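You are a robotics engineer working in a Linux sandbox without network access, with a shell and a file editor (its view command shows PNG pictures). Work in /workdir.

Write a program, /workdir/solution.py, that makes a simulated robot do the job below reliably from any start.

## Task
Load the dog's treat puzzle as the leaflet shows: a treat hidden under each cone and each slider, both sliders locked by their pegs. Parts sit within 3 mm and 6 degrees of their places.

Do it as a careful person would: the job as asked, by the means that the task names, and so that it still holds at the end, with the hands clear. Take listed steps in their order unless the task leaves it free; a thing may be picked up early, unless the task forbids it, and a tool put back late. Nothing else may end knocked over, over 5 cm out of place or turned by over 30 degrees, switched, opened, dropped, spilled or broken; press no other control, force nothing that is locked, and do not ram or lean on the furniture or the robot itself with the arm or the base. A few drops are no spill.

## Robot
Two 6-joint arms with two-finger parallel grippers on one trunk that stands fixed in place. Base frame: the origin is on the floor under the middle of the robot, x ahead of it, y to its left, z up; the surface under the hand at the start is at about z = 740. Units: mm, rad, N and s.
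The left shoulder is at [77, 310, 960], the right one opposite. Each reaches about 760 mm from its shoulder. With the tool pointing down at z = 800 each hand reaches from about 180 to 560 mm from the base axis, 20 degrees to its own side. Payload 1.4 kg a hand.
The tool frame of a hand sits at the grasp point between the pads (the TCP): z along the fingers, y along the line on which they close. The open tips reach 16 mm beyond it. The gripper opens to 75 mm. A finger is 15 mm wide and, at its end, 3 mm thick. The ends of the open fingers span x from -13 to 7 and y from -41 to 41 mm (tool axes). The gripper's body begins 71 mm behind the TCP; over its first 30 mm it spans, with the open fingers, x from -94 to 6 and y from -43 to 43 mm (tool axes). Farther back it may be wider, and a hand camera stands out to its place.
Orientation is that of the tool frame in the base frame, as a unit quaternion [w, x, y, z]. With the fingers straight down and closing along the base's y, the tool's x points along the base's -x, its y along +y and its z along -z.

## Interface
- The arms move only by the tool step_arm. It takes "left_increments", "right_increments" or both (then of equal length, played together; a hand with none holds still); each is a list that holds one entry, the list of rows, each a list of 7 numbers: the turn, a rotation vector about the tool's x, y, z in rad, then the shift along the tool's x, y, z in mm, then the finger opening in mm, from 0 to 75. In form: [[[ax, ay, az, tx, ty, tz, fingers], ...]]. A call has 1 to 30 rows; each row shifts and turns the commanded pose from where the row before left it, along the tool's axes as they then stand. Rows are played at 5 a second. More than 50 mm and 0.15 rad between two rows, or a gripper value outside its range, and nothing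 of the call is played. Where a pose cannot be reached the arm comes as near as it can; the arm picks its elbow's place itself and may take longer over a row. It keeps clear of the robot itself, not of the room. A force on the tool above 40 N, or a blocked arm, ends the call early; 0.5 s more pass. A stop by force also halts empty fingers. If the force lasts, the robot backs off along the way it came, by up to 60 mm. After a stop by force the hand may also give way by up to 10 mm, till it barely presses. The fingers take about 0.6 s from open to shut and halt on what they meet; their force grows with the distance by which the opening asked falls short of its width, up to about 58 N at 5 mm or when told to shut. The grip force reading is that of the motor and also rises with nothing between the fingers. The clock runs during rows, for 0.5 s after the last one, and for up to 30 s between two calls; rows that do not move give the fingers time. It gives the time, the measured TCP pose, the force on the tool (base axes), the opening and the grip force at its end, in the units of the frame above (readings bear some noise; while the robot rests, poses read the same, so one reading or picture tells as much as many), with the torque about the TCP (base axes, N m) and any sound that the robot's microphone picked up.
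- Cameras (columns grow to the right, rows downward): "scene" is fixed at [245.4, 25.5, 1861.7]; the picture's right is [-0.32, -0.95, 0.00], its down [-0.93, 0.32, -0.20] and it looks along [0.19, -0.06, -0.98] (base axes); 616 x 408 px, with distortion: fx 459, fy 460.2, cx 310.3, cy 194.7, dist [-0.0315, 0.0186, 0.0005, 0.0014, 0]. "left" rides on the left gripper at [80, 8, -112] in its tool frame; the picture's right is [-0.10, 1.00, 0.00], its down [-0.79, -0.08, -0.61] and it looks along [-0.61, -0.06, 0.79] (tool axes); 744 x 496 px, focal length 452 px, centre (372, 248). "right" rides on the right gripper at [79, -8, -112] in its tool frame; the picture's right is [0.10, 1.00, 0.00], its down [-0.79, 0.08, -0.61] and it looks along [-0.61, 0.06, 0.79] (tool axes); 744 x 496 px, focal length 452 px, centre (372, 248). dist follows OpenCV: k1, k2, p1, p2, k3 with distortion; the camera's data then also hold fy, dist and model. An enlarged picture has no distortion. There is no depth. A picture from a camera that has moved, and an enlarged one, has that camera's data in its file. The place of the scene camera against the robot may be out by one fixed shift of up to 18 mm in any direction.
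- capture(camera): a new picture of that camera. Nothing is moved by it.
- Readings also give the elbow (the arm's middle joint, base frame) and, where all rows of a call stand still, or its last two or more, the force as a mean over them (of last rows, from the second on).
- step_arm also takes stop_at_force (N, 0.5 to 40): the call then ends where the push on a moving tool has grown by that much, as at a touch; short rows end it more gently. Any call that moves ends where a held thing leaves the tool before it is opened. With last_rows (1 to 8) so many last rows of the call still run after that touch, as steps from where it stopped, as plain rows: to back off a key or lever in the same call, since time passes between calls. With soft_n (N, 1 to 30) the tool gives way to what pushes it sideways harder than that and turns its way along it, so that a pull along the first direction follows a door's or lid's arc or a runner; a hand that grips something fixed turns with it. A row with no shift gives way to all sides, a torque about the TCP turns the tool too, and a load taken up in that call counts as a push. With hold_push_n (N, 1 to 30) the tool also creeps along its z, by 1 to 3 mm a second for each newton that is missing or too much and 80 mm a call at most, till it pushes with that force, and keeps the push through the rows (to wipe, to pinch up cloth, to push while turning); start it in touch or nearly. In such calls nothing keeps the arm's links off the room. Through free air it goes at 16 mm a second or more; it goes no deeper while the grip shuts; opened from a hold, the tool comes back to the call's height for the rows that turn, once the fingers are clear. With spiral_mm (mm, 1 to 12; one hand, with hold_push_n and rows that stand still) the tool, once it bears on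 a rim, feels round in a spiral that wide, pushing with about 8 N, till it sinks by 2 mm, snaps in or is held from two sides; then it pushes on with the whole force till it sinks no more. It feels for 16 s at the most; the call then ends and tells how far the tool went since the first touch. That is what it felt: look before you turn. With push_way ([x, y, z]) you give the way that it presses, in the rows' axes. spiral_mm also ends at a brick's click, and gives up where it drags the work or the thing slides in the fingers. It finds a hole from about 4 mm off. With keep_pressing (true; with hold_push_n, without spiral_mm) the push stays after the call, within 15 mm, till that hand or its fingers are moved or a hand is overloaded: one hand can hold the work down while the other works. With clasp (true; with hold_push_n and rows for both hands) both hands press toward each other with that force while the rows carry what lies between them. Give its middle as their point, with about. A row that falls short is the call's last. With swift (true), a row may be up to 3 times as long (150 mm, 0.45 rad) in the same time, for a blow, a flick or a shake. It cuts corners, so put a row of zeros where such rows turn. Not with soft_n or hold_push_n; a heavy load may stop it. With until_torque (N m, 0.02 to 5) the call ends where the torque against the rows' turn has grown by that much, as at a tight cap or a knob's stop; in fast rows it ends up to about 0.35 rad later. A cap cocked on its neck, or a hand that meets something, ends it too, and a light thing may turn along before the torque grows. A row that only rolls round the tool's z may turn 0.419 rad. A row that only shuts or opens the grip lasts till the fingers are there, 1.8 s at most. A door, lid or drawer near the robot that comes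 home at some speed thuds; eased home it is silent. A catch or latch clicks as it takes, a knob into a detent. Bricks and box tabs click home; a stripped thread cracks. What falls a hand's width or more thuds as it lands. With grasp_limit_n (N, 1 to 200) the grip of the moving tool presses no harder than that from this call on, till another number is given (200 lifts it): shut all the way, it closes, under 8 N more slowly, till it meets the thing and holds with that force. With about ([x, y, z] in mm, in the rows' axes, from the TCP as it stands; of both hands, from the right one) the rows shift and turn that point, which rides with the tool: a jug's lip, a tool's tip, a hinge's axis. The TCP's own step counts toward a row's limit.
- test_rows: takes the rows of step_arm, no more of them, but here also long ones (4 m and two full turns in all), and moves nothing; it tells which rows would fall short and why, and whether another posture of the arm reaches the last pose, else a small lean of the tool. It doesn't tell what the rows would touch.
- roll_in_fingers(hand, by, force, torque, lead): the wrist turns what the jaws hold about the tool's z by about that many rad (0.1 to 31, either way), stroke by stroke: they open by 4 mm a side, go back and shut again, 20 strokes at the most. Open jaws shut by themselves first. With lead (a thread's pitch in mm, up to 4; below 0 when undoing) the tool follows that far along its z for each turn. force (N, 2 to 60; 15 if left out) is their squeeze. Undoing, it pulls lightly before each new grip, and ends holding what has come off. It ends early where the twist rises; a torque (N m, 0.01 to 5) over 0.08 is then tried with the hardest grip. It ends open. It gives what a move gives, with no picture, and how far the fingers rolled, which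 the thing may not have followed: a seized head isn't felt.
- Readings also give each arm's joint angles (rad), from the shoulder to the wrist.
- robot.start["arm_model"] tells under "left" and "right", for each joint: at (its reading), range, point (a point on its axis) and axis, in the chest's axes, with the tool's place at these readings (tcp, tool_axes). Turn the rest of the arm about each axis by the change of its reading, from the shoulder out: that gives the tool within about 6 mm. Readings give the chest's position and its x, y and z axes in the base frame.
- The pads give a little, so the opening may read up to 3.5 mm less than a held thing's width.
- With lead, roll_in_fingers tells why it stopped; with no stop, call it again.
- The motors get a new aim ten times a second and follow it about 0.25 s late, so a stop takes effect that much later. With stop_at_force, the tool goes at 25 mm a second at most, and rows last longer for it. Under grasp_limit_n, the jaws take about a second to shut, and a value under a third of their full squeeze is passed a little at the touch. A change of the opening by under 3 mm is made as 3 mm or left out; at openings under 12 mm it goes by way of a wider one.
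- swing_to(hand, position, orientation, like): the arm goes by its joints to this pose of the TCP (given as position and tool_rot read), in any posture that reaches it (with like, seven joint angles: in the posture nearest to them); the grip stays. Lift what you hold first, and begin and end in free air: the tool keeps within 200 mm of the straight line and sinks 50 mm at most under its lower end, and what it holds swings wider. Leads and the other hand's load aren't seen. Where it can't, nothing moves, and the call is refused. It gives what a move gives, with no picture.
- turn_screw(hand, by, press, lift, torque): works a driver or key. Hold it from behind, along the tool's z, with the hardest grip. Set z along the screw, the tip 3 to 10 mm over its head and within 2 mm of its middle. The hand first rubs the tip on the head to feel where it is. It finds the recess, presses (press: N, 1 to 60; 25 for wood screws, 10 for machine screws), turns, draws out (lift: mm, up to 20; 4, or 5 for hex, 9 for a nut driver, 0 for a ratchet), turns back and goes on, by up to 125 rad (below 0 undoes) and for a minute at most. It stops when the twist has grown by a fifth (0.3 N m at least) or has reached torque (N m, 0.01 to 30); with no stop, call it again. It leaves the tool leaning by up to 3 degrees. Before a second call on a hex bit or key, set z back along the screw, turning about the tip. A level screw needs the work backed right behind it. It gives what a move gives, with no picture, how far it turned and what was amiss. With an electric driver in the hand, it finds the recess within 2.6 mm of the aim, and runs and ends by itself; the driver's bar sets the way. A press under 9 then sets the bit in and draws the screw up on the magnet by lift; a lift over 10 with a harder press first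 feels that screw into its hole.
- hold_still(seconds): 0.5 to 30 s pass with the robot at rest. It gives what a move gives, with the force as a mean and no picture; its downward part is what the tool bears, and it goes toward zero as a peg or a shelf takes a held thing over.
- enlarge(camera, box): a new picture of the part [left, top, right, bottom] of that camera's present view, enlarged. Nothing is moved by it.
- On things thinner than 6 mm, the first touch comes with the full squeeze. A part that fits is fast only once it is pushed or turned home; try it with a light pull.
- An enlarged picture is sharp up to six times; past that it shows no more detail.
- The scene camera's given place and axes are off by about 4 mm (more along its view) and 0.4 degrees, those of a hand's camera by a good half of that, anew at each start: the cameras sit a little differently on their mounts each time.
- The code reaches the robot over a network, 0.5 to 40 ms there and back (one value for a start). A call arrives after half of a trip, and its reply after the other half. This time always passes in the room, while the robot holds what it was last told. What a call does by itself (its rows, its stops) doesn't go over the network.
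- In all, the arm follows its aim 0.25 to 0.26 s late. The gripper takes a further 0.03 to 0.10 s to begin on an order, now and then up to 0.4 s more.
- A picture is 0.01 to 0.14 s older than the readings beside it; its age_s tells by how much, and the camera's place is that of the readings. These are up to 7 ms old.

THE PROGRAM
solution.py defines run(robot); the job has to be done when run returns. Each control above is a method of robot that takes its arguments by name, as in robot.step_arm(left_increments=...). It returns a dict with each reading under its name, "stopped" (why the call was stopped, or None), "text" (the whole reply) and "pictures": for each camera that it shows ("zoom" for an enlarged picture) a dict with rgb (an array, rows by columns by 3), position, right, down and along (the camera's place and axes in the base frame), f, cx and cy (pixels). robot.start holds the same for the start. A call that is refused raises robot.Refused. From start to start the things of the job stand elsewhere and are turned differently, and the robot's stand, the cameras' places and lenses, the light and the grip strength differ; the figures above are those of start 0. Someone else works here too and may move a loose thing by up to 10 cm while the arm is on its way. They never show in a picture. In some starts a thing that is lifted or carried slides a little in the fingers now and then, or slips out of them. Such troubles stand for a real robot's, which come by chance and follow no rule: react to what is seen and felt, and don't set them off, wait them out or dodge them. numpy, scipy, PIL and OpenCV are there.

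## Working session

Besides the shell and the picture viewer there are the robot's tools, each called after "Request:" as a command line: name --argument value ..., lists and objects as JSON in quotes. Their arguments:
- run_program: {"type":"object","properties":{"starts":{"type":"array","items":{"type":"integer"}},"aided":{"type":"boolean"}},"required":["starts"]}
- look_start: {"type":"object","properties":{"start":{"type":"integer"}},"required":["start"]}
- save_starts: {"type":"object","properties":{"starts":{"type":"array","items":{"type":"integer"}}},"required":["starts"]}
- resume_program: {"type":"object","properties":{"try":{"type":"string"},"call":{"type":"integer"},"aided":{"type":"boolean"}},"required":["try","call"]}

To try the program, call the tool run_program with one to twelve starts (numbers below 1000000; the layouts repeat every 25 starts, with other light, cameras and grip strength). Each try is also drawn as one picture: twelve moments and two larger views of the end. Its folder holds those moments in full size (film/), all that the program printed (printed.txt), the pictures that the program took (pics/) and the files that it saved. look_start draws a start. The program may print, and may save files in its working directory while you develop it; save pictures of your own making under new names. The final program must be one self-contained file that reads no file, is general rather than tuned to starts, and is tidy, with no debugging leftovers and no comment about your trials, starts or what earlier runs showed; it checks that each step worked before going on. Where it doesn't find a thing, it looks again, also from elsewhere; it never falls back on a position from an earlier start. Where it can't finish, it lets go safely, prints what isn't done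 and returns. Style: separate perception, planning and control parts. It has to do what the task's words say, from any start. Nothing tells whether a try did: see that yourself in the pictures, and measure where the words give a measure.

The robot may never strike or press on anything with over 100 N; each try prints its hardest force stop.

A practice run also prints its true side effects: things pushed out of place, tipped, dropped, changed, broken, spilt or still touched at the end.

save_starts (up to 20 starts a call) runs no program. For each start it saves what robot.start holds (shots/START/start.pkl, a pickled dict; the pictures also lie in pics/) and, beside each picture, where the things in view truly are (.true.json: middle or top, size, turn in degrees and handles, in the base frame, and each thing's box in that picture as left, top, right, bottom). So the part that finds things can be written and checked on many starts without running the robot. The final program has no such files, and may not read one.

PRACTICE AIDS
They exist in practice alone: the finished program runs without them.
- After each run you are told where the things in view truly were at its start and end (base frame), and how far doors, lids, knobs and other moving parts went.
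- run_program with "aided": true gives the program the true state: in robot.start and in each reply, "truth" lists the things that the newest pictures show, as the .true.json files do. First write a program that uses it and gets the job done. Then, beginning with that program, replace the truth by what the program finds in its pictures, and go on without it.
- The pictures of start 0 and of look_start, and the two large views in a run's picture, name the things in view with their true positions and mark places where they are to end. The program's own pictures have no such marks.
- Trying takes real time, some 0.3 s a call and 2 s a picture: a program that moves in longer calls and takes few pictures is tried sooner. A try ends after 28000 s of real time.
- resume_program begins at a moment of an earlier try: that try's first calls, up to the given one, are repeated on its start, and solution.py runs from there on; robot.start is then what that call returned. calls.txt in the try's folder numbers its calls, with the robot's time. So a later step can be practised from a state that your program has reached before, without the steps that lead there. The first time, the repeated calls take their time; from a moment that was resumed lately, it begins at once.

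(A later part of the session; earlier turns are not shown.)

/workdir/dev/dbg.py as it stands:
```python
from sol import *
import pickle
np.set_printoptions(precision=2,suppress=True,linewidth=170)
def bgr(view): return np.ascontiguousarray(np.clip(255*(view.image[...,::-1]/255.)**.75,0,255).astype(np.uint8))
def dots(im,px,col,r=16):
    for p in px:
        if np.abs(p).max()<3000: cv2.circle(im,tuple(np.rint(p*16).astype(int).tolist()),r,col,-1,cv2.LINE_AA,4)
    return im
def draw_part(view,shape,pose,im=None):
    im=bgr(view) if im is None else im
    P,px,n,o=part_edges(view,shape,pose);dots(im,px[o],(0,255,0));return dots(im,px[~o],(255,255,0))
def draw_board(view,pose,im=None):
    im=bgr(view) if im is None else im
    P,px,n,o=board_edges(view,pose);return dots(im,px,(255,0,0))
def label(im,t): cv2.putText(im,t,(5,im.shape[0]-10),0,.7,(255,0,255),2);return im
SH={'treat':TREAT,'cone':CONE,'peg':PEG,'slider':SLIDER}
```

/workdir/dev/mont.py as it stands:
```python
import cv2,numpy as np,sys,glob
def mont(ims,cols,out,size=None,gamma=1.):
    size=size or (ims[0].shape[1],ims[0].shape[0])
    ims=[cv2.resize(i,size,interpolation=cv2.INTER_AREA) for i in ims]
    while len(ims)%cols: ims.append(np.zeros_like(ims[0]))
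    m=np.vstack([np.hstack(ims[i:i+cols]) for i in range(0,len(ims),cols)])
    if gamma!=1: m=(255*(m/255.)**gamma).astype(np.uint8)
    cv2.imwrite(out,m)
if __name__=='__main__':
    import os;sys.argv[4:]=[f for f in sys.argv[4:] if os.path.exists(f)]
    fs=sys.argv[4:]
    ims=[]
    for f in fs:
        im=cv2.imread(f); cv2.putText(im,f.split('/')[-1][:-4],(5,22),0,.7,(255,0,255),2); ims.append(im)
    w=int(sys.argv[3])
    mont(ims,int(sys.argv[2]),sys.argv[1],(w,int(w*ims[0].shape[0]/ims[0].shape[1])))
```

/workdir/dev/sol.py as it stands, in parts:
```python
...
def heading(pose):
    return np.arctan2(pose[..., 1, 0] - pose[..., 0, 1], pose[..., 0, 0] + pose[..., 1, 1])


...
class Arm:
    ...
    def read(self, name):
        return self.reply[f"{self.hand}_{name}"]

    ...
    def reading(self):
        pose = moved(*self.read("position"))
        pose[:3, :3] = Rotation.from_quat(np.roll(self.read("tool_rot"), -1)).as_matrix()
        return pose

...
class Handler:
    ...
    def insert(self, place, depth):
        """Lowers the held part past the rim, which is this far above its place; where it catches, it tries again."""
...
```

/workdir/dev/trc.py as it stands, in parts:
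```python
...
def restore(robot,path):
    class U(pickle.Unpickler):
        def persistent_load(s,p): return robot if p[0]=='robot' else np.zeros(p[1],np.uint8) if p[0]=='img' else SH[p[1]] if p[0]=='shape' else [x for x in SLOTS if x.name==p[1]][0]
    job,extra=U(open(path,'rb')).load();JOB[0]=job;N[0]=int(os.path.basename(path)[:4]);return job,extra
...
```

```bash
cd /workdir/runs; for d in 030_start*; do echo "=== $d $(wc -l < $d/log.txt)"; grep -E "SETBACK" $d/log.txt | cut -c1-170 | head -30; done
```

```text
=== 030_start10 890
[45] SETBACK the treat is not where it should be
[284] SETBACK the treat is not where it should be
[286] SETBACK the right arm's move ended early (right hand out of reach, approached as far as the arm can)
[300] SETBACK the treat is not where it should be
[312] SETBACK the treat is not where it should be
[324] SETBACK the treat is not where it should be
[390] SETBACK the treat is not where it should be
[472] SETBACK the right arm's move ended early (stopped in row 15 (right hand): the force on the tool passed its limit at 40 N (the readings are from after the stop); the
[491] SETBACK the slider is not where it should be
[514] SETBACK the slider is not where it should be
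[516] SETBACK the right arm's move ended early (stopped in row 15 (right hand): the force on the tool passed its limit at 45 N (the readings are from after the stop); the
[517] SETBACK the right arm's move ended early (stopped in row 5 (right hand): the force on the tool passed its limit at 44 N (the readings are from after the stop); the 
[518] SETBACK the right arm's move ended early (stopped in row 15 (right hand): the arm was blocked; the commanded pose is now the measured one)
[519] SETBACK the right arm's move ended early (stopped in row 3 (right hand): the force on the tool passed its limit at 40 N (the readings are from after the stop); the 
[520] SETBACK the right arm's move ended early (stopped in row 30 (right hand): the arm was blocked; the commanded pose is now the measured one)
[567] SETBACK the slider cannot be put there as it is held
[645] SETBACK the right arm's move ended early (stopped in row 14 (right hand): the force on the tool passed its limit at 42 N (the readings are from after the stop); the
[655] SETBACK the right arm's move ended early (stopped in row 13 (right hand): the force on the tool passed its limit at 40 N (the readings are from after the stop); the
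[665] SETBACK the right arm's move ended early (stopped in row 13 (right hand): the force on the tool passed its limit at 42 N (the readings are from after the stop); the
[675] SETBACK the right arm's move ended early (stopped in row 12 (right hand): the force on the tool passed its limit at 40 N (the readings are from after the stop); the
[685] SETBACK the right arm's move ended early (stopped in row 12 (right hand): the force on the tool passed its limit at 41 N (the readings are from after the stop); the
[695] SETBACK the right arm's move ended early (stopped in row 13 (right hand): the force on the tool passed its limit at 41 N (the readings are from after the stop); the
[705] SETBACK the right arm's move ended early (stopped in row 13 (right hand): the force on the tool passed its limit at 42 N (the readings are from after the stop); the
[715] SETBACK the right arm's move ended early (stopped in row 12 (right hand): the force on the tool passed its limit at 41 N (the readings are from after the stop); the
[725] SETBACK the right arm's move ended early (stopped in row 13 (right hand): the force on the tool passed its limit at 41 N (the readings are from after the stop); the
[735] SETBACK the right arm's move ended early (stopped in row 13 (right hand): the force on the tool passed its limit at 40 N (the readings are from after the stop); the
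=== 030_start11 302
[20] SETBACK the board is not where it should be
[22] SETBACK the board is not where it should be
[24] SETBACK the board is not where it should be
[26] SETBACK the board is not where it should be
[28] SETBACK the board is not where it should be
[30] SETBACK the board is not where it should be
[30] SETBACK the left hand does not see the board
[49] SETBACK the board is not where it should be
[51] SETBACK the board is not where it should be
[53] SETBACK the board is not where it should be
[55] SETBACK the board is not where it should be
[57] SETBACK the board is not where it should be
[59] SETBACK the board is not where it should be
[59] SETBACK the left hand does not see the board
[78] SETBACK the board is not where it should be
[80] SETBACK the board is not where it should be
[82] SETBACK the board is not where it should be
[84] SETBACK the board is not where it should be
[86] SETBACK the board is not where it should be
[88] SETBACK the board is not where it should be
[88] SETBACK the left hand does not see the board
[107] SETBACK the board is not where it should be
[109] SETBACK the board is not where it should be
[111] SETBACK the board is not where it should be
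[113] SETBACK the board is not where it should be
[115] SETBACK the board is not where it should be
[117] SETBACK the board is not where it should be
[117] SETBACK the left hand does not see the board
[136] SETBACK the board is not where it should be
[138] SETBACK the board is not where it should be
=== 030_start2 838
[644] SETBACK the board is not where it should be
=== 030_start25 745
[46] SETBACK the treat is not where it should be
=== 030_start26 1061
[551] SETBACK the peg is not where it should be
[663] SETBACK the peg does not go in
[679] SETBACK the board is not where it should be
[694] SETBACK the board is not where it should be
[710] SETBACK the board is not where it should be
[725] SETBACK the board is not where it should be
[765] SETBACK the peg is not where it should be
[777] SETBACK the peg is not where it should be
[790] SETBACK the peg is not where it should be
[802] SETBACK the peg is not where it should be
[814] SETBACK the peg is not where it should be
[826] SETBACK the peg is not where it should be
[838] SETBACK the peg is not where it should be
[850] SETBACK the peg is not where it should be
[863] SETBACK the peg is not where it should be
[874] SETBACK the peg is not where it should be
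=== 030_start3 930
[390] SETBACK the board is not where it should be
[405] SETBACK the board is not where it should be
[572] SETBACK the board is not where it should be
[587] SETBACK the board is not where it should be
[712] SETBACK the board is not where it should be
=== 030_start30 447
[311] SETBACK the board is not where it should be
[374] SETBACK the left arm's move ended early (stopped in row 30 (left hand): the force on the tool passed its limit at 40 N (the readings are from after the stop); the c
[375] SETBACK the left arm's move ended early (stopped in row 15 (left hand): the force on the tool passed its limit at 40 N (the readings are from after the stop); the c
[376] SETBACK the left arm's move ended early (stopped in row 16 (left hand): the force on the tool passed its limit at 40 N (the readings are from after the stop); the c
[377] SETBACK the left arm's move ended early (stopped in row 21 (left hand): the force on the tool passed its limit at 40 N (the readings are from after the stop); the c
[378] SETBACK the left arm's move ended early (stopped in row 25 (left hand): the force on the tool passed its limit at 40 N (the readings are from after the stop); the c
[379] SETBACK the left arm's move ended early (stopped in row 8 (left hand): the force on the tool passed its limit at 40 N (the readings are from after the stop); the co
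[380] SETBACK the left arm's move ended early (stopped in row 15 (left hand): the force on the tool passed its limit at 40 N (the readings are from after the stop); the c
[381] SETBACK the left arm's move ended early (stopped in row 8 (left hand): the force on the tool passed its limit at 40 N (the readings are from after the stop); the co
[382] SETBACK the left arm's move ended early (stopped in row 24 (left hand): the force on the tool passed its limit at 40 N (the readings are from after the stop); the c
[383] SETBACK the left arm's move ended early (stopped in row 10 (left hand): the force on the tool passed its limit at 40 N (the readings are from after the stop); the c
[384] SETBACK the left arm's move ended early (stopped in row 21 (left hand): the force on the tool passed its limit at 40 N (the readings are from after the stop); the c
[385] SETBACK the left arm's move ended early (stopped in row 9 (left hand): the force on the tool passed its limit at 40 N (the readings are from after the stop); the co
=== 030_start4 1082
[47] SETBACK the treat is not where it should be
[615] SETBACK the peg does not go in
[714] SETBACK the board is not where it should be
[764] SETBACK the left arm's move ended early (stopped in row 7 (left hand): the held thing left the tool; the commanded pose is now the measured one)
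[766] SETBACK the cone is not in the fingers
[784] SETBACK the left arm's move ended early (stopped in row 7 (left hand): the held thing left the tool; the commanded pose is now the measured one)
[786] SETBACK the cone is not in the fingers
[807] SETBACK the board is not where it should be
[819] SETBACK the board is not where it should be
[831] SETBACK the board is not where it should be
[843] SETBACK the board is not where it should be
[854] SETBACK the cone is not where it should be
[856] SETBACK the left arm's move ended early (stopped in row 17 (left hand): the held thing left the tool; the commanded pose is now the measured one)
=== 030_start6 681
[409] SETBACK the peg is not where it should be
=== 030_start7 743
[47] SETBACK the treat is not where it should be
[616] SETBACK the board is not where it should be
[622] SETBACK the board is not to be seen
[627] SETBACK the board is not to be seen
[632] SETBACK the board is not to be seen
[637] SETBACK the board is not to be seen
[642] SETBACK the board is not to be seen
[647] SETBACK the board is not to be seen
[652] SETBACK the board is not to be seen
[657] SETBACK the board is not to be seen
[662] SETBACK the board is not to be seen
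=== 030_start8 889
[395] SETBACK the right arm's move ended early (stopped in row 10 (right hand): the force on the tool passed its limit at 40 N (the readings are from after the stop); the
[405] SETBACK the right arm's move ended early (stopped in row 11 (right hand): the force on the tool passed its limit at 40 N (the readings are from after the stop); the
[415] SETBACK the right arm's move ended early (stopped in row 12 (right hand): the force on the tool passed its limit at 40 N (the readings are from after the stop); the
[425] SETBACK the right arm's move ended early (stopped in row 11 (right hand): the force on the tool passed its limit at 40 N (the readings are from after the stop); the
[435] SETBACK the right arm's move ended early (stopped in row 12 (right hand): the force on the tool passed its limit at 40 N (the readings are from after the stop); the
[445] SETBACK the right arm's move ended early (stopped in row 10 (right hand): the force on the tool passed its limit at 40 N (the readings are from after the stop); the
[455] SETBACK the right arm's move ended early (stopped in row 10 (right hand): the force on the tool passed its limit at 40 N (the readings are from after the stop); the
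=== 030_start9 1046
[601] SETBACK the peg is not where it should be
[733] SETBACK the cone does not go in
```

```bash
cd /workdir/runs; awk -F'[][]' '$2>=385 && $2<=470' 030_start8/log.txt | grep -v "seated scene" | cut -c1-260 | head -70; sed -n 1,5p 030_start8/calls.txt; cat 030_start8/printed.txt | tail -20
```

```text
[385]   step l n=8 t=546  F=[ 0.2  0.2 -0.8] w=32.4 g=0.1 lag [ 1.21  0.79 -2.83] q [-27.  47.  81.   3.  -4.  -4.]
[386]   step l n=23 t=551  F=[1.7 0.  0.5] w=32.4 g=0.1 lag [ 0.34 -1.92 -1.05] q [27.  7. 94. 81.  1. -5.]
[394] SURVEY board [530.8   -9.15] -94.5 [('p', 523, -289), ('p', 654, 311), ('c', 447, -352), ('c', 376, 231), ('c', 550, 294)] placed t[-0.5 -0.2] t[0.3 1.5] t[ 0.6 -0.4] t[-1.1 -0.1] t[-0.8 -0.4] s[-0.6  0.8] s[0.2 0.2]
[394]   TRUTH board [535.0, -9.0, 756.0] -94.0 treat [-95.7 -50.8  14. ] t0; treat [46.7 49.4 14. ] t0; treat [-48.6  49.7  14. ] t0; treat [  0.6 -51.1  14. ] t0; treat [ 95.6 -48.4  14. ] t0; slider [-47.6  49.8  38. ] t0; slider [47.6 50.4 38. ] t0
[394] TRANSFER ('right', 'peg', array([ 522.54, -288.71,  740.  ]), 'tilt', 40, 'peg behind slider 2', np.float64(0.54))
[394] PICK
[395]   TEXT stops so far: 1, the hardest at 40 N / stopped in row 10 (right hand): the force on the tool passed its limit at 40 N (the readings are from after the stop); the commanded pose is now the measured one
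[395] SETBACK the right arm's move ended early (stopped in row 10 (right hand): the force on the tool passed its limit at 40 N (the readings are from after the stop); the commanded pose is now the measured one)
[396]   TEXT stops so far: 1, the hardest at 40 N
[396]   step r n=9 t=560  F=[ 0.6  0.2 -0.5] w=48.4 g=0.0 lag [ 2.27 -4.62 -4.95] q [-85.   8.  97.  82.  -4.   4.]
[404] SURVEY board [530.79  -9.16] -94.5 [('p', 523, -289), ('p', 654, 311), ('c', 447, -352), ('c', 376, 231), ('c', 550, 294)] placed t[-0.5 -0.2] t[0.3 1.5] t[ 0.6 -0.4] t[-1.1 -0.1] t[-0.8 -0.4] s[-0.6  0.8] s[0.2 0.2]
[404]   TRUTH board [535.0, -9.0, 756.0] -94.0 treat [-95.7 -50.8  14. ] t0; treat [46.7 49.4 14. ] t0; treat [-48.6  49.7  14. ] t0; treat [  0.6 -51.1  14. ] t0; treat [ 95.6 -48.4  14. ] t0; slider [-47.6  49.8  38. ] t0; slider [47.6 50.4 38. ] t0
[404] TRANSFER ('right', 'peg', array([ 522.54, -288.71,  740.  ]), 'tilt', 40, 'peg behind slider 2', np.float64(0.54))
[404] PICK
[405]   TEXT stops so far: 2, the hardest at 40 N / stopped in row 11 (right hand): the force on the tool passed its limit at 40 N (the readings are from after the stop); the commanded pose is now the measured one
[405] SETBACK the right arm's move ended early (stopped in row 11 (right hand): the force on the tool passed its limit at 40 N (the readings are from after the stop); the commanded pose is now the measured one)
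[406]   TEXT stops so far: 2, the hardest at 40 N
[406]   step r n=10 t=570  F=[0.6 1.4 0.1] w=48.4 g=0.0 lag [ 3.47 -5.82 -5.45] q [-85.   8.  97.  82.  -4.   4.]
[414] SURVEY board [530.8   -9.16] -94.5 [('p', 523, -289), ('p', 652, 310), ('c', 447, -352), ('c', 376, 231), ('c', 550, 294)] placed t[-0.5 -0.2] t[0.3 1.5] t[ 0.6 -0.4] t[-1.1 -0.1] t[-0.8 -0.4] s[-0.6  0.8] s[0.2 0.2]
[414]   TRUTH board [535.0, -9.0, 756.0] -94.0 treat [-95.7 -50.8  14. ] t0; treat [46.7 49.4 14. ] t0; treat [-48.6  49.7  14. ] t0; treat [  0.6 -51.1  14. ] t0; treat [ 95.6 -48.4  14. ] t0; slider [-47.6  49.8  38. ] t0; slider [47.6 50.4 38. ] t0
[414] TRANSFER ('right', 'peg', array([ 522.54, -288.71,  740.  ]), 'tilt', 40, 'peg behind slider 2', np.float64(0.54))
[414] PICK
[415]   TEXT stops so far: 3, the hardest at 40 N / stopped in row 12 (right hand): the force on the tool passed its limit at 40 N (the readings are from after the stop); the commanded pose is now the measured one
[415] SETBACK the right arm's move ended early (stopped in row 12 (right hand): the force on the tool passed its limit at 40 N (the readings are from after the stop); the commanded pose is now the measured one)
[416]   TEXT stops so far: 3, the hardest at 40 N
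[416]   step r n=10 t=580  F=[ 0.4  2.1 -0.5] w=48.4 g=0.0 lag [ 1.87 -3.72 -7.55] q [-86.   7.  98.  81.  -4.   4.]
[424] SURVEY board [530.79  -9.14] -94.5 [('p', 523, -289), ('p', 652, 310), ('c', 447, -352), ('c', 376, 231), ('c', 550, 294)] placed t[-0.5 -0.2] t[0.3 1.5] t[ 0.6 -0.4] t[-1.1 -0.1] t[-0.8 -0.4] s[-0.6  0.8] s[0.2 0.2]
[424]   TRUTH board [535.0, -9.0, 756.0] -94.0 treat [-95.7 -50.8  14. ] t0; treat [46.7 49.4 14. ] t0; treat [-48.6  49.7  14. ] t0; treat [  0.6 -51.1  14. ] t0; treat [ 95.6 -48.4  14. ] t0; slider [-47.6  49.8  38. ] t0; slider [47.6 50.4 38. ] t0
[424] TRANSFER ('right', 'peg', array([ 522.54, -288.71,  740.  ]), 'tilt', 40, 'peg behind slider 2', np.float64(0.54))
[424] PICK
[425]   TEXT stops so far: 4, the hardest at 40 N / stopped in row 11 (right hand): the force on the tool passed its limit at 40 N (the readings are from after the stop); the commanded pose is now the measured one
[425] SETBACK the right arm's move ended early (stopped in row 11 (right hand): the force on the tool passed its limit at 40 N (the readings are from after the stop); the commanded pose is now the measured one)
[426]   TEXT stops so far: 4, the hardest at 40 N
[426]   step r n=10 t=590  F=[ 0.3  2.3 -0.1] w=48.4 g=0.1 lag [ 4.07 -4.32 -6.75] q [-85.   8.  97.  82.  -4.   4.]
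[434] SURVEY board [530.8   -9.15] -94.5 [('p', 523, -289), ('p', 652, 310), ('c', 447, -352), ('c', 376, 231), ('c', 550, 294)] placed t[-0.5 -0.2] t[0.3 1.5] t[ 0.6 -0.4] t[-1.1 -0.1] t[-0.8 -0.4] s[-0.6  0.8] s[0.2 0.2]
[434]   TRUTH board [535.0, -9.0, 756.0] -94.0 treat [-95.7 -50.8  14. ] t0; treat [46.7 49.4 14. ] t0; treat [-48.6  49.7  14. ] t0; treat [  0.6 -51.1  14. ] t0; treat [ 95.6 -48.4  14. ] t0; slider [-47.6  49.8  38. ] t0; slider [47.6 50.4 38. ] t0
[434] TRANSFER ('right', 'peg', array([ 522.54, -288.71,  740.  ]), 'tilt', 40, 'peg behind slider 2', np.float64(0.54))
[434] PICK
[435]   TEXT stops so far: 5, the hardest at 40 N / stopped in row 12 (right hand): the force on the tool passed its limit at 40 N (the readings are from after the stop); the commanded pose is now the measured one
[435] SETBACK the right arm's move ended early (stopped in row 12 (right hand): the force on the tool passed its limit at 40 N (the readings are from after the stop); the commanded pose is now the measured one)
[436]   TEXT stops so far: 5, the hardest at 40 N
[436]   step r n=10 t=600  F=[-0.3  2.  -1. ] w=48.4 g=0.0 lag [ 5.17 -6.92 -8.15] q [-85.   7.  98.  81.  -5.   4.]
[444] SURVEY board [530.79  -9.15] -94.5 [('p', 523, -289), ('p', 652, 310), ('c', 447, -352), ('c', 376, 231), ('c', 550, 294)] placed t[-0.5 -0.2] t[0.3 1.5] t[ 0.6 -0.4] t[-1.1 -0.1] t[-0.8 -0.4] s[-0.6  0.8] s[0.2 0.2]
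[444]   TRUTH board [535.0, -9.0, 756.0] -94.0 treat [-95.7 -50.8  14. ] t0; treat [46.7 49.4 14. ] t0; treat [-48.6  49.7  14. ] t0; treat [  0.6 -51.1  14. ] t0; treat [ 95.6 -48.4  14. ] t0; slider [-47.6  49.8  38. ] t0; slider [47.6 50.4 38. ] t0
[444] TRANSFER ('right', 'peg', array([ 522.54, -288.71,  740.  ]), 'tilt', 40, 'peg behind slider 2', np.float64(0.54))
[444] PICK
[445]   TEXT stops so far: 6, the hardest at 40 N / stopped in row 10 (right hand): the force on the tool passed its limit at 40 N (the readings are from after the stop); the commanded pose is now the measured one
[445] SETBACK the right arm's move ended early (stopped in row 10 (right hand): the force on the tool passed its limit at 40 N (the readings are from after the stop); the commanded pose is now the measured one)
[446]   TEXT stops so far: 6, the hardest at 40 N
[446]   step r n=9 t=610  F=[-0.3  1.6 -0.1] w=48.4 g=0.1 lag [ 6.17 -6.42 -7.65] q [-85.   8.  97.  81.  -5.   4.]
[454] SURVEY board [530.8   -9.15] -94.5 [('p', 523, -289), ('p', 652, 310), ('c', 447, -352), ('c', 376, 231), ('c', 550, 294)] placed t[-0.5 -0.2] t[0.3 1.5] t[ 0.6 -0.4] t[-1.1 -0.1] t[-0.8 -0.4] s[-0.6  0.8] s[0.2 0.2]
[454]   TRUTH board [535.0, -9.0, 756.0] -94.0 treat [-95.7 -50.8  14. ] t0; treat [46.7 49.4 14. ] t0; treat [-48.6  49.7  14. ] t0; treat [  0.6 -51.1  14. ] t0; treat [ 95.6 -48.4  14. ] t0; slider [-47.6  49.8  38. ] t0; slider [47.6 50.4 38. ] t0
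[454] TRANSFER ('right', 'peg', array([ 522.54, -288.71,  740.  ]), 'tilt', 40, 'peg behind slider 2', np.float64(0.54))
[454] PICK
[455]   TEXT stops so far: 7, the hardest at 40 N / stopped in row 10 (right hand): the force on the tool passed its limit at 40 N (the readings are from after the stop); the commanded pose is now the measured one
[455] SETBACK the right arm's move ended early (stopped in row 10 (right hand): the force on the tool passed its limit at 40 N (the readings are from after the stop); the commanded pose is now the measured one)
[456]   TEXT stops so far: 7, the hardest at 40 N
[456]   step r n=9 t=620  F=[-0.3  2.8 -0.6] w=48.4 g=0.1 lag [ 4.07 -6.42 -6.35] q [-85.   8.  97.  81.  -5.   3.]
[464] SURVEY board [530.79  -9.16] -94.5 [('p', 523, -289), ('p', 652, 310), ('c', 447, -352), ('c', 376, 231), ('c', 550, 294)] placed t[-0.5 -0.2] t[0.3 1.5] t[ 0.6 -0.4] t[-1.1 -0.1] t[-0.8 -0.4] s[-0.6  0.8] s[0.2 0.2]
[464]   TRUTH board [535.0, -9.0, 756.0] -94.0 treat [-95.7 -50.8  14. ] t0; treat [46.7 49.4 14. ] t0; treat [-48.6  49.7  14. ] t0; treat [  0.6 -51.1  14. ] t0; treat [ 95.6 -48.4  14. ] t0; slider [-47.6  49.8  38. ] t0; slider [47.6 50.4 38. ] t0
[464] TRANSFER ('right', 'peg', array([ 522.54, -288.71,  740.  ]), 'tilt', 40, 'peg behind slider 2', np.float64(0.54))
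[464] PICK
[465]   TEXT stops so far: 7, the hardest at 40 N
[466]   TEXT stops so far: 7, the hardest at 40 N
[466]   step r n=2 t=632  F=[-1.4 -0.3  0.4] w=48.4 g=0.1 lag [3.98 0.8  4.12] q [  1.  26. 115.   5.  -2.  -0.]
[467]  slide [ 0.32 -1.96  0.93] 0.78
[468]  fit peg 173/198 [-0.57  0.13  0.    9.14  0.37 -5.8 ] at [ 532.01 -290.29  735.13]
[469]   TEXT stops so far: 7, the hardest at 40 N
[469]   step r n=9 t=634  F=[-1.1 -0.3  0.7] w=48.4 g=0.1 lag [1.64 0.87 1.7 ] q [  0.  34. 111.   2.  -2.  -1.]
[470]  fit peg 180/199 [ 0.02 -0.11  0.03  0.05  0.18 -1.57] at [ 532.06 -290.12  733.56]
1 3.0 s step_arm
2 9.3 s step_arm
3 9.3 s enlarge
4 9.4 s enlarge
5 9.4 s enlarge
Looking again: the right arm's move ended early (stopped in row 10 (right hand): the force on the tool passed its limit at 40 N (the readings are from after the stop); the commanded pose is now the measured one).
Looking again: the right arm's move ended early (stopped in row 11 (right hand): the force on the tool passed its limit at 40 N (the readings are from after the stop); the commanded pose is now the measured one).
Looking again: the right arm's move ended early (stopped in row 12 (right hand): the force on the tool passed its limit at 40 N (the readings are from after the stop); the commanded pose is now the measured one).
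Looking again: the right arm's move ended early (stopped in row 11 (right hand): the force on the tool passed its limit at 40 N (the readings are from after the stop); the commanded pose is now the measured one).
Looking again: the right arm's move ended early (stopped in row 12 (right hand): the force on the tool passed its limit at 40 N (the readings are from after the stop); the commanded pose is now the measured one).
Looking again: the right arm's move ended early (stopped in row 10 (right hand): the force on the tool passed its limit at 40 N (the readings are from after the stop); the commanded pose is now the measured one).
Looking again: the right arm's move ended early (stopped in row 10 (right hand): the force on the tool passed its limit at 40 N (the readings are from after the stop); the commanded pose is now the measured one).
The puzzle is loaded.
```

```bash
cd /workdir/runs; ls 030_start8 030_start8/film; awk -F'[][]' '$2>=340 && $2<=386' 030_start30/log.txt | grep -v "seated scene" | cut -c1-260 | head -90
```

```text
030_start8:
calls.txt
d
film
film.png
log.txt
pics
printed.txt
solution.py
state

030_start8/film:
00_0s.png
01_35s.png
02_86s.png
03_114s.png
04_150s.png
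05_192s.png
06_278s.png
07_350s.png
08_441s.png
09_551s.png
10_759s.png
11_874s.png
[340]   step r n=3 t=534 {'grasp_limit_n': 3} F=[ 0.6 -0.7 -0.1] w=21.6 g=3.9 lag [1.2  0.38 0.87] q [ 31.  12. 138.  23.  16.  67.]
[341]   step r n=12 t=537  F=[-0.8  0.2 -0.1] w=21.6 g=4.1 lag [-1.13 -0.84  0.05] q [ 29.  16. 133.  23.  16.  65.]
[342]  fit board 162/182 [-0.06 -0.1  -0.27  0.57 -0.68 -0.03]
[343]   step r n=12 t=540  F=[-0.2 -0.6  0.3] w=21.6 g=3.3 lag [1.03 0.42 0.58] q [ 27.  19. 128.  24.  16.  63.]
[344]  fit board 184/198 [-0.08  0.06  0.02 -0.3   0.84 -0.33]
[345]   step r n=12 t=544  F=[-2.5 -0.1 -0.2] w=21.6 g=3.5 lag [-0.36 -0.45  0.63] q [ 25.  23. 123.  25.  15.  61.]
[346]  fit board 176/197 [ 0.01 -0.05 -0.01  0.41  0.34 -0.22]
[347]   step r n=10 t=546  F=[-1.9 -0.1  1.4] w=21.6 g=3.6 lag [-5.19 -0.93 -0.1 ] q [ 24.  26. 118.  28.  15.  59.]
[348]  fit board 172/185 [-0.14 -0.09 -0.03  0.23  0.46 -0.03]
[349]   step r n=3 t=547  F=[-2.2  0.4 -0.3] w=21.6 g=4.2 lag [-0.2  0.1  1.2] q [ 24.  26. 118.  28.  14.  59.]
[349] RELEASE
[350]   step r n=3 t=549  F=[ 0.9  0.4 -0.4] w=31.6 g=0.1 lag [0.1 0.2 0.8] q [ 24.  26. 118.  28.  14.  59.]
[351]   step r n=8 t=551  F=[0.8 0.  0.1] w=31.6 g=0.1 lag [-0.57  0.25 -1.13] q [ 24.  22. 116.  33.  14.  59.]
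[352]   step r n=8 t=553  F=[-0.4  0.5 -0.3] w=31.6 g=0.2 lag [ 0.58 -0.82 -1.24] q [ 24.  18. 112.  41.  14.  59.]
[353]   step r n=28 t=559  F=[-0.4  0.3  0.3] w=31.6 g=0.0 lag [-1.01 -0.76 -0.49] q [-94.   8.  92.  80.  -1.  -4.]
[359] SURVEY board [ 422.77 -111.61] -176.9 [('s', 613, 109), ('p', 602, -308), ('p', 715, 202), ('c', 506, 124), ('c', 606, 276), ('c', 635, -462)] placed t[-0.9  1.2] t[-1.2 -0.2] t[-0.3 -0.9] t[-0.8  0.8] t[ 0.1 -0. ] s[-0.3  0.2]
[359]   TRUTH board [419.0, -113.0, 756.0] -176.0 treat [-49.5  51.6  14. ] t0; treat [ -0.6 -51.1  14. ] t0; treat [ 93.7 -50.7  14. ] t0; treat [47.6 49.8 14. ] t0; treat [-96.6 -48.4  14. ] t0; slider [47.6 49.8 38. ] t0
[359] TRANSFER ('left', 'slider', array([613.25, 109.06, 740.  ]), 'tilt', 50, 'slider 1', np.float64(0.74))
[359] PICK
[360]   step l n=30 t=571  F=[-1.9  1.8  1.7] w=42.4 g=0.0 lag [-0.48  0.84  2.64] q [-33.  55.  70.  26. -44. -61.]
[361]  slide [-3.82  6.64  1.32] 0.92
[362]  fit slider 218/250 [-0.1   0.23 -1.59  1.34  1.11 -0.42] at [610.77 116.81 740.9 ]
[363]   step l n=9 t=574  F=[-0.2  0.5  0.5] w=42.4 g=0.0 lag [0.44 0.27 0.61] q [-30.  57.  73.  19. -43. -57.]
[364]  fit slider 226/249 [ 0.06  0.08  0.27 -0.03  1.97 -0.33] at [610.74 118.78 740.56]
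[365]   step l n=8 t=576  F=[-1.7  1.4  0.8] w=42.4 g=0.2 lag [-0.37  0.92  0.38] q [-29.  59.  71.  16. -42. -55.]
[366]  fit slider 224/248 [ 0.01 -0.05  0.06 -0.02  0.17 -0.14] at [610.72 118.94 740.42]
[367]   step l n=3 t=579 {'grasp_limit_n': 20} F=[-1.2  0.4  0.7] w=20.8 g=17.4 lag [-0.07  0.52 -1.22] q [-29.  60.  71.  16. -42. -55.]
[368]   step l n=7 t=581  F=[ 0.7 -1.4 -0.9] w=20.8 g=16.8 lag [-0.71  0.94 -1.63] q [-29.  57.  71.  19. -42. -55.]
[369]  fit slider 178/214 [ 0.07  0.08  0.16  0.25 -0.02 -0.15] at [610.   120.13 763.65]
[369]   held [17.44 -0.15 22.9 ] ax [-0.77 -0.   -0.64] 
[369] PLACE
[370]   step l n=26 t=587  F=[-1.2  1.3  0.4] w=20.8 g=16.4 lag [ 0.35 -0.07  1.99] q [-43.  61.  53.  12.   3.  -2.]
[371]  fit board 42/47 [-1.66 -0.86  0.34 -8.14  3.86 -0.72]
[372]  fit slider 174/214 [ 0.04 -0.01 -0.11  0.05 -0.02 -0.  ] at [ 559.84 -154.46  826.97]
[372]   held [17.41 -0.13 22.94] ax [-0.77 -0.   -0.64] on board [-96.3   33.63 103.04] axis [4.98 6.3 ] yaw -171.5
[372] ALIGN
[374]   TEXT stops so far: 1, the hardest at 40 N / stopped in row 30 (left hand): the force on the tool passed its limit at 40 N (the readings are from after the stop); the commanded pose is now the measured one
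[374] SETBACK the left arm's move ended early (stopped in row 30 (left hand): the force on the tool passed its limit at 40 N (the readings are from after the stop); the commanded pose is now the measured one)
[375]   TEXT stops so far: 2, the hardest at 40 N / stopped in row 15 (left hand): the force on the tool passed its limit at 40 N (the readings are from after the stop); the commanded pose is now the measured one
[375] SETBACK the left arm's move ended early (stopped in row 15 (left hand): the force on the tool passed its limit at 40 N (the readings are from after the stop); the commanded pose is now the measured one)
[376]   TEXT stops so far: 3, the hardest at 40 N / stopped in row 16 (left hand): the force on the tool passed its limit at 40 N (the readings are from after the stop); the commanded pose is now the measured one
[376] SETBACK the left arm's move ended early (stopped in row 16 (left hand): the force on the tool passed its limit at 40 N (the readings are from after the stop); the commanded pose is now the measured one)
[377]   TEXT stops so far: 4, the hardest at 40 N / stopped in row 21 (left hand): the force on the tool passed its limit at 40 N (the readings are from after the stop); the commanded pose is now the measured one
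[377] SETBACK the left arm's move ended early (stopped in row 21 (left hand): the force on the tool passed its limit at 40 N (the readings are from after the stop); the commanded pose is now the measured one)
[378]   TEXT stops so far: 5, the hardest at 40 N / stopped in row 25 (left hand): the force on the tool passed its limit at 40 N (the readings are from after the stop); the commanded pose is now the measured one
[378] SETBACK the left arm's move ended early (stopped in row 25 (left hand): the force on the tool passed its limit at 40 N (the readings are from after the stop); the commanded pose is now the measured one)
[379]   TEXT stops so far: 6, the hardest at 40 N / stopped in row 8 (left hand): the force on the tool passed its limit at 40 N (the readings are from after the stop); the commanded pose is now the measured one
[379] SETBACK the left arm's move ended early (stopped in row 8 (left hand): the force on the tool passed its limit at 40 N (the readings are from after the stop); the commanded pose is now the measured one)
[380]   TEXT stops so far: 7, the hardest at 40 N / stopped in row 15 (left hand): the force on the tool passed its limit at 40 N (the readings are from after the stop); the commanded pose is now the measured one
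[380] SETBACK the left arm's move ended early (stopped in row 15 (left hand): the force on the tool passed its limit at 40 N (the readings are from after the stop); the commanded pose is now the measured one)
[381]   TEXT stops so far: 8, the hardest at 40 N / stopped in row 8 (left hand): the force on the tool passed its limit at 40 N (the readings are from after the stop); the commanded pose is now the measured one
[381] SETBACK the left arm's move ended early (stopped in row 8 (left hand): the force on the tool passed its limit at 40 N (the readings are from after the stop); the commanded pose is now the measured one)
[382]   TEXT stops so far: 9, the hardest at 40 N / stopped in row 24 (left hand): the force on the tool passed its limit at 40 N (the readings are from after the stop); the commanded pose is now the measured one
[382] SETBACK the left arm's move ended early (stopped in row 24 (left hand): the force on the tool passed its limit at 40 N (the readings are from after the stop); the commanded pose is now the measured one)
[383]   TEXT stops so far: 10, the hardest at 40 N / stopped in row 10 (left hand): the force on the tool passed its limit at 40 N (the readings are from after the stop); the commanded pose is now the measured one
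[383] SETBACK the left arm's move ended early (stopped in row 10 (left hand): the force on the tool passed its limit at 40 N (the readings are from after the stop); the commanded pose is now the measured one)
[384]   TEXT stops so far: 11, the hardest at 40 N / stopped in row 21 (left hand): the force on the tool passed its limit at 40 N (the readings are from after the stop); the commanded pose is now the measured one
[384] SETBACK the left arm's move ended early (stopped in row 21 (left hand): the force on the tool passed its limit at 40 N (the readings are from after the stop); the commanded pose is now the measured one)
[385]   TEXT stops so far: 12, the hardest at 40 N / stopped in row 9 (left hand): the force on the tool passed its limit at 40 N (the readings are from after the stop); the commanded pose is now the measured one
[385] SETBACK the left arm's move ended early (stopped in row 9 (left hand): the force on the tool passed its limit at 40 N (the readings are from after the stop); the commanded pose is now the measured one)
```

```bash
cd /workdir/dev; cat > /tmp/a1.py <<'EOF'
import sys; sys.path.insert(0,'/workdir/dev')
import os; os.chdir('/tmp')
import trc
from trc import *
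job,_=restore(None,'/workdir/runs/030_start8/state/0464_step.pkl') if os.path.exists('/workdir/runs/030_start8/state/0464_step.pkl') else (None,None)
print(sorted(os.listdir('/workdir/runs/030_start8/state'))[20:45])
EOF
python3 /tmp/a1.py; ls /workdir/runs/030_start8/pics | wc -l; ls /workdir/runs/030_start8/d | sed -n 1,5p; ls /workdir/runs/030_start8/d | grep scene.jpg | tr '\n' ' '
```

```text
['0289_place.pkl', '0323_placed.pkl', '0323_step.pkl', '0348_place.pkl', '0384_placed.pkl', '0384_step.pkl', '0395_step.pkl', '0405_step.pkl', '0415_step.pkl', '0425_step.pkl', '0435_step.pkl', '0445_step.pkl', '0455_step.pkl', '0479_place.pkl', '0494_placed.pkl', '0494_step.pkl', '0519_place.pkl', '0543_placed.pkl', '0543_step.pkl', '0563_place.pkl', '0581_placed.pkl', '0581_step.pkl', '0602_place.pkl', '0623_placed.pkl', '0623_step.pkl']
820
0006_scene.jpg
0006_scene.pkl
0009_tips.jpg
0009_tips.pkl
0011_board.jpg
0006_scene.jpg 0020_scene.jpg 0024_scene.jpg 0039_scene.jpg 0043_scene.jpg 0073_scene.jpg 0077_scene.jpg 0107_scene.jpg 0111_scene.jpg 0141_scene.jpg 0145_scene.jpg 0178_scene.jpg 0182_scene.jpg 0211_scene.jpg 0215_scene.jpg 0243_scene.jpg 0247_scene.jpg 0270_scene.jpg 0274_scene.jpg 0330_scene.jpg 0334_scene.jpg 0390_scene.jpg 0394_scene.jpg 0400_scene.jpg 0404_scene.jpg 0410_scene.jpg 0414_scene.jpg 0420_scene.jpg 0424_scene.jpg 0430_scene.jpg 0434_scene.jpg 0440_scene.jpg 0444_scene.jpg 0450_scene.jpg 0454_scene.jpg 0460_scene.jpg 0464_scene.jpg 0501_scene.jpg 0505_scene.jpg 0549_scene.jpg 0553_scene.jpg 0587_scene.jpg 0591_scene.jpg 0630_scene.jpg 0634_scene.jpg 0665_scene.jpg 0669_scene.jpg 
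```

View /workdir/runs/030_start8/film.png

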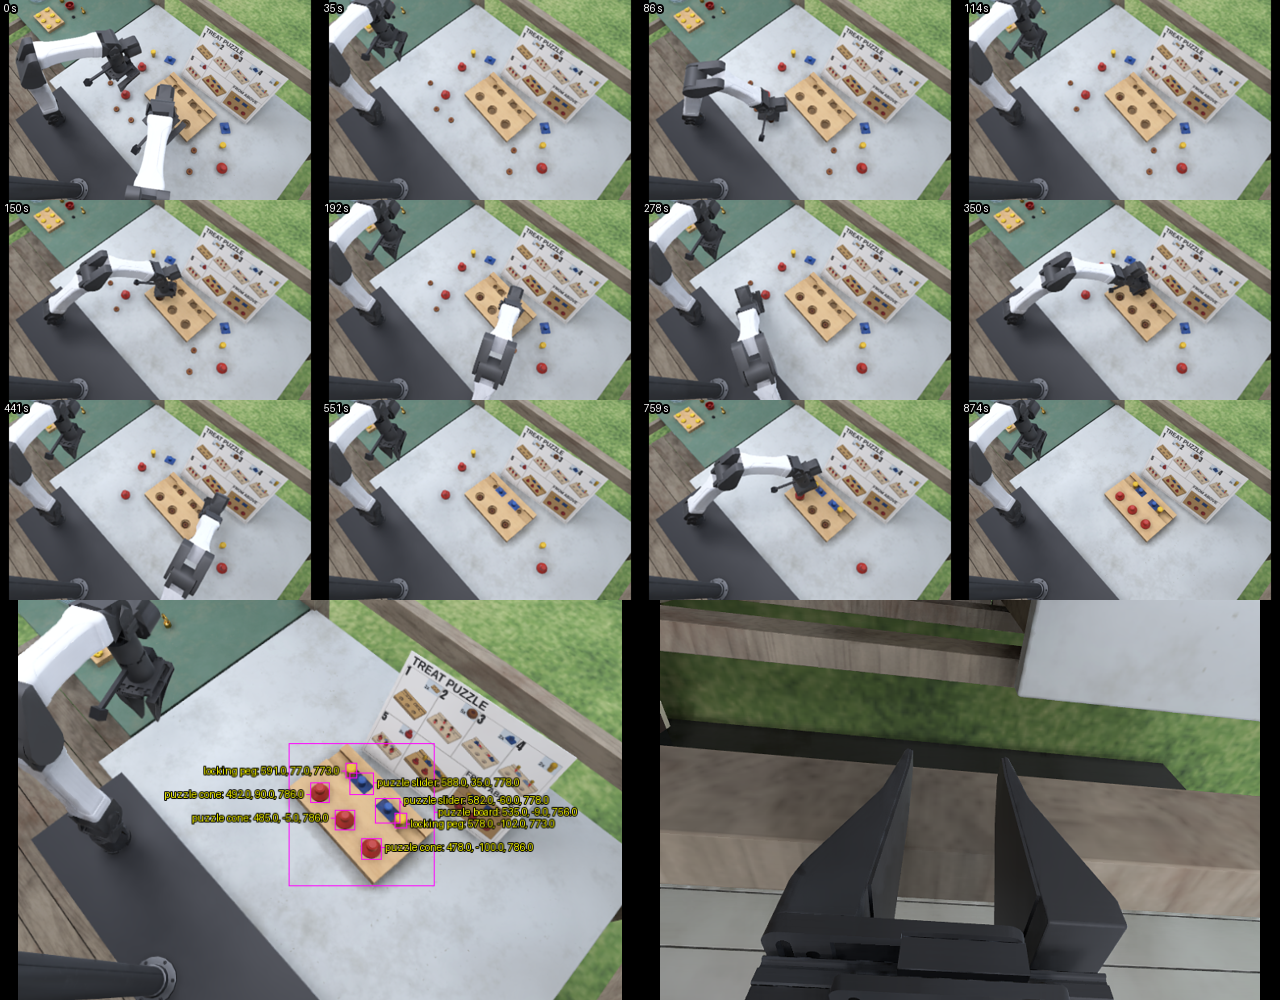

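```bash
cd /workdir; ls shots | tr '\n' ' '; rm -f /tmp/m.png; python3 dev/mont.py /tmp/m.png 4 480 $(for s in 0 1 2 3 4 5 6 7 8 9 10 11; do ls shots/$s/pics/*scene.png; done)
```

```text
0 1 10 11 2 3 4 5 6 7 8 9 
```

View /tmp/m.png

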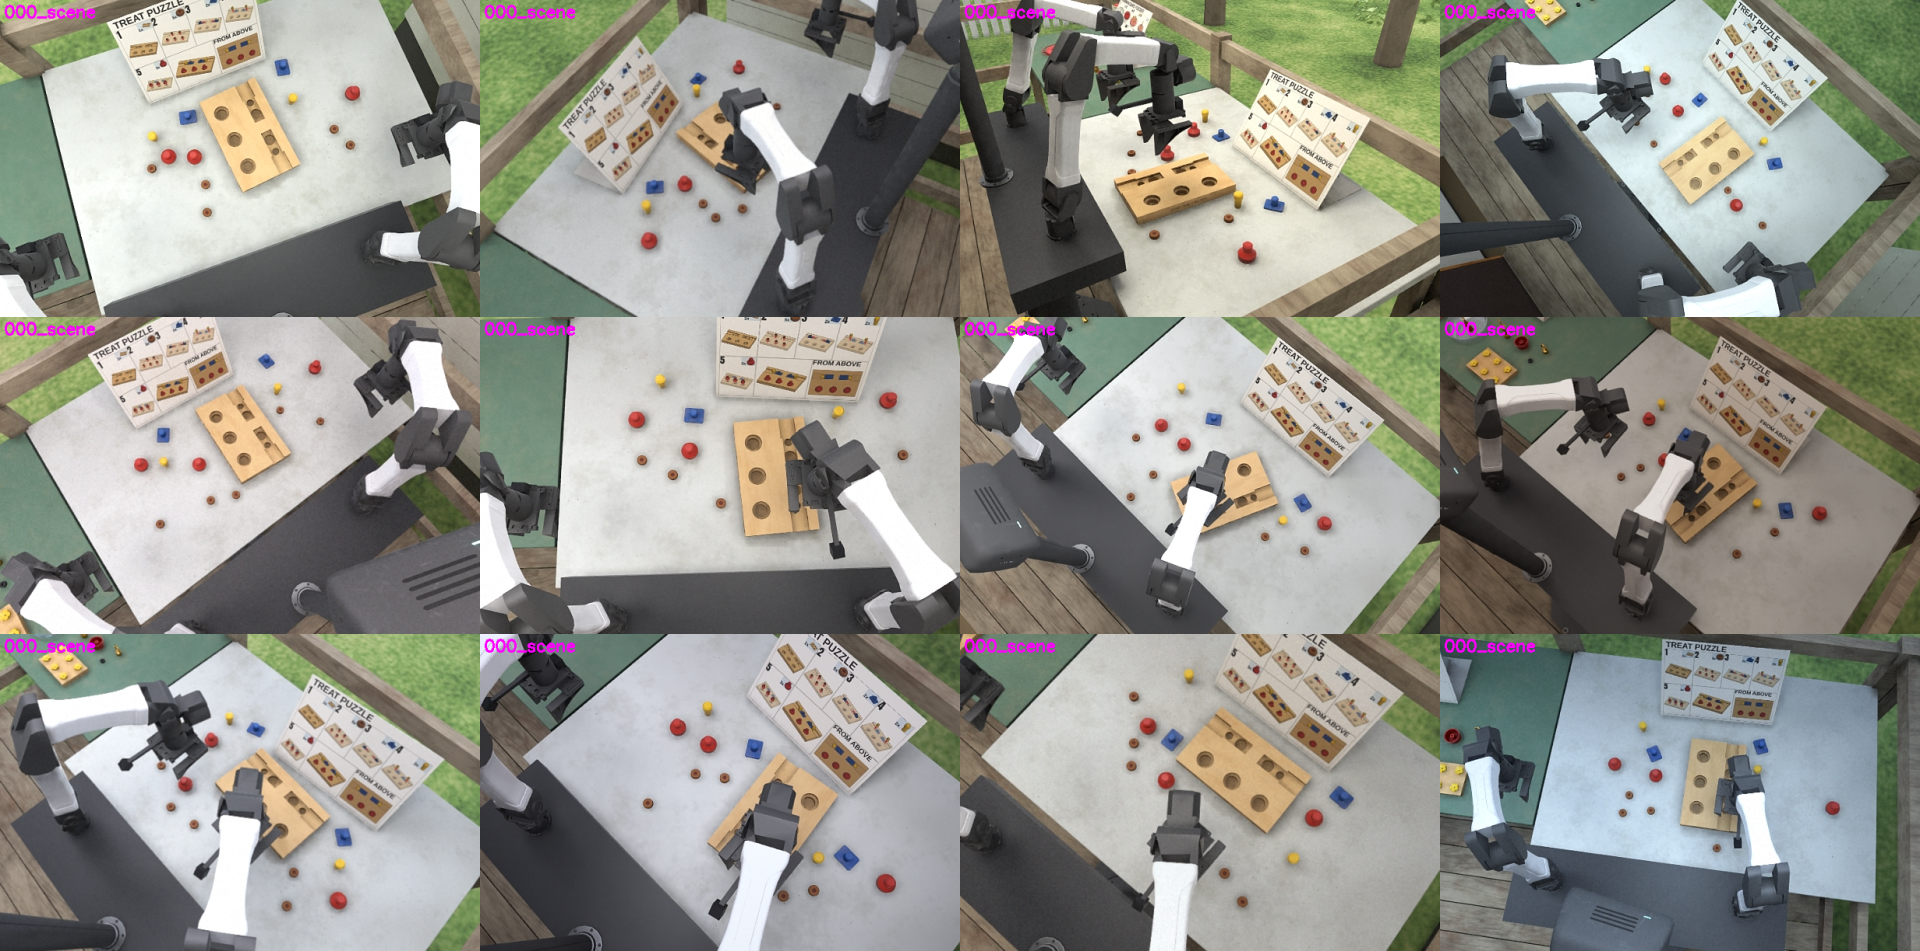

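```bash
cd /workdir/dev; cat > /tmp/a1.py <<'EOF'
import sys; sys.path.insert(0,'/workdir/dev')
import os; os.chdir('/tmp')
import trc
from trc import *
for run,n in (('030_start8','0395'),('030_start8','0405'),('030_start10','0645'),('030_start10','0472'),('030_start10','0516'),('030_start10','0517'),('030_start10','0519'),('030_start30','0374'),('030_start30','0380')):
    job,_=restore(None,f'/workdir/runs/{run}/state/{n}_step.pkl')
    for h,hd in job.handlers.items():
        a=hd.arm
        if a.reply.get('stopped') and h in a.reply['stopped']:
            p=a.pose
            print(run,n,h,'true',p[:3,3].round(),'read',a.reading[:3,3].round(),'z',p[:3,2].round(2),'x',p[:3,0].round(2),'q',np.degrees(a.joints).round(),'F',a.read('contact_force'),'elbow',a.read('elbow'))
            print('   leaflet',job.world.leaflet[:3,3].round(),np.degrees(heading(job.world.leaflet)).round(), 'board',job.world.board[:3,3].round(),np.degrees(heading(job.world.board)).round())
            print('  ',a.reply['text'].split('\n')[-3:])
EOF
python3 /tmp/a1.py
```

```text
030_start8 0395 right true [ 207. -553.  933.] read [ 223. -532.  922.] z [-0.03 -0.18 -0.98] x [-0.52  0.85 -0.14] q [-53.  13. 103.  63.   5.   6.] F [-0.7, 1.0, 0.5] elbow [108.9, -364.0, 1217.0]
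   leaflet [685. -95. 740.] 3.0 board [531.  -9. 740.] -94.0
   ['chest axes: [[1.0, 0.0, 0.0], [0.0, 1.0, 0.0], [0.0, 0.0, 1.0]]', 'stops so far: 1, the hardest at 40 N', 'stopped in row 10 (right hand): the force on the tool passed its limit at 40 N (the readings are from after the stop); the commanded pose is now the measured one']
030_start8 0405 right true [ 222. -547.  925.] read [ 236. -527.  914.] z [-0.02 -0.19 -0.98] x [-0.56  0.82 -0.14] q [-50.  14. 104.  62.   5.   6.] F [0.0, 0.5, 4.4] elbow [114.0, -364.1, 1216.2]
   leaflet [685. -95. 740.] 3.0 board [531.  -9. 740.] -94.0
   ['chest axes: [[1.0, 0.0, 0.0001], [0.0, 1.0, -0.0002], [-0.0001, 0.0002, 1.0]]', 'stops so far: 2, the hardest at 40 N', 'stopped in row 11 (right hand): the force on the tool passed its limit at 40 N (the readings are from after the stop); the commanded pose is now the measured one']
030_start10 0645 right true [ 203. -603.  944.] read [ 199. -605.  941.] z [-0.26 -0.13 -0.96] x [-0.51  0.86  0.02] q [-58.  29.  79.  78.  15.  -0.] F [-1.9, 2.6, 2.1] elbow [138.9, -427.0, 1190.1]
   leaflet [772. -38. 740.] 0.0 board [617. -60. 740.] -91.0
   ['chest axes: [[1.0, 0.0001, 0.0], [-0.0001, 1.0, 0.0], [0.0, 0.0, 1.0]]', 'stops so far: 7, the hardest at 45 N', 'stopped in row 14 (right hand): the force on the tool passed its limit at 42 N (the readings are from after the stop); the commanded pose is now the measured one']
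030_start10 0472 right true [ 246. -592.  933.] read [ 242. -595.  930.] z [-0.11 -0.11 -0.99] x [-0.55  0.84 -0.03] q [-55.  30.  79.  74.   7.   0.] F [-2.2, 3.3, 0.6] elbow [146.1, -422.9, 1189.0]
   leaflet [772. -38. 740.] 0.0 board [617. -60. 740.] -91.0
   ['chest axes: [[1.0, 0.0, 0.0], [0.0, 1.0, 0.0], [0.0, 0.0, 1.0]]', 'stops so far: 1, the hardest at 40 N', 'stopped in row 15 (right hand): the force on the tool passed its limit at 40 N (the readings are from after the stop); the commanded pose is now the measured one']
030_start10 0516 right true [ 811. -315.  993.] read [ 816. -338.  977.] z [ 0.99 -0.07 -0.08] x [-0.08  0.03 -1.  ] q [-3. 76. 20.  3.  0. -1.] F [0.3, 0.4, 13.8] elbow [341.1, -313.0, 994.0]
   leaflet [772. -38. 740.] 0.0 board [617. -60. 740.] -91.0
   ['chest axes: [[1.0, 0.0, 0.0003], [0.0, 1.0, -0.0001], [-0.0003, 0.0001, 1.0]]', 'stops so far: 2, the hardest at 45 N', 'stopped in row 15 (right hand): the force on the tool passed its limit at 45 N (the readings are from after the stop); the commanded pose is now the measured one']
030_start10 0517 right true [ 810. -317. 1064.] read [ 817. -340. 1048.] z [ 1.   -0.07  0.06] x [ 0.06  0.02 -1.  ] q [-3. 72. 19. -1.  0. -1.] F [0.6, -0.6, 13.2] elbow [338.0, -314.0, 1014.0]
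   leaflet [772. -38. 740.] 0.0 board [617. -60. 740.] -91.0
   ['chest axes: [[1.0, 0.0, 0.0003], [0.0, 1.0, -0.0001], [-0.0003, 0.0001, 1.0]]', 'stops so far: 3, the hardest at 45 N', 'stopped in row 5 (right hand): the force on the tool passed its limit at 44 N (the readings are from after the stop); the commanded pose is now the measured one']
030_start10 0519 right true [ 781. -317.  813.] read [ 781. -339.  798.] z [ 0.9  -0.07 -0.43] x [-0.43  0.04 -0.9 ] q [-3. 87. 21. 12.  1. -1.] F [-5.6, 0.4, -4.3] elbow [343.1, -314.1, 972.9]
   leaflet [772. -38. 740.] 0.0 board [617. -60. 740.] -91.0
   ['chest axes: [[1.0, 0.0, -0.0001], [0.0, 1.0, 0.0001], [0.0001, -0.0001, 1.0]]', 'stops so far: 5, the hardest at 45 N', 'stopped in row 3 (right hand): the force on the tool passed its limit at 40 N (the readings are from after the stop); the commanded pose is now the measured one']
030_start30 0374 left true [ 577. -165.  795.] read [ 564. -178.  813.] z [ 0.4  -0.66 -0.64] x [-0.45  0.46 -0.76] q [-40.  80.  27.  20.  14.  -1.] F [4.2, -3.9, -1.7] elbow [274.9, 119.9, 1004.0]
   leaflet [ 655. -165.  740.] -6.0 board [ 423. -112.  740.] -177.0
   ['chest axes: [[1.0, 0.0, 0.0], [0.0, 1.0, 0.0], [0.0, 0.0, 1.0]]', 'stops so far: 1, the hardest at 40 N', 'stopped in row 30 (left hand): the force on the tool passed its limit at 40 N (the readings are from after the stop); the commanded pose is now the measured one']
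030_start30 0380 left true [ 554. -149.  806.] read [ 543. -162.  822.] z [ 0.32 -0.62 -0.72] x [-0.52  0.52 -0.68] q [-40.  77.  28.  29.  15.  -1.] F [3.4, -4.0, -0.5] elbow [271.9, 122.0, 1022.1]
   leaflet [ 655. -165.  740.] -6.0 board [ 423. -112.  740.] -177.0
   ['chest axes: [[1.0, 0.0, 0.0], [0.0, 1.0, 0.0], [0.0, 0.0, 1.0]]', 'stops so far: 7, the hardest at 40 N', 'stopped in row 15 (left hand): the force on the tool passed its limit at 40 N (the readings are from after the stop); the commanded pose is now the measured one']
```

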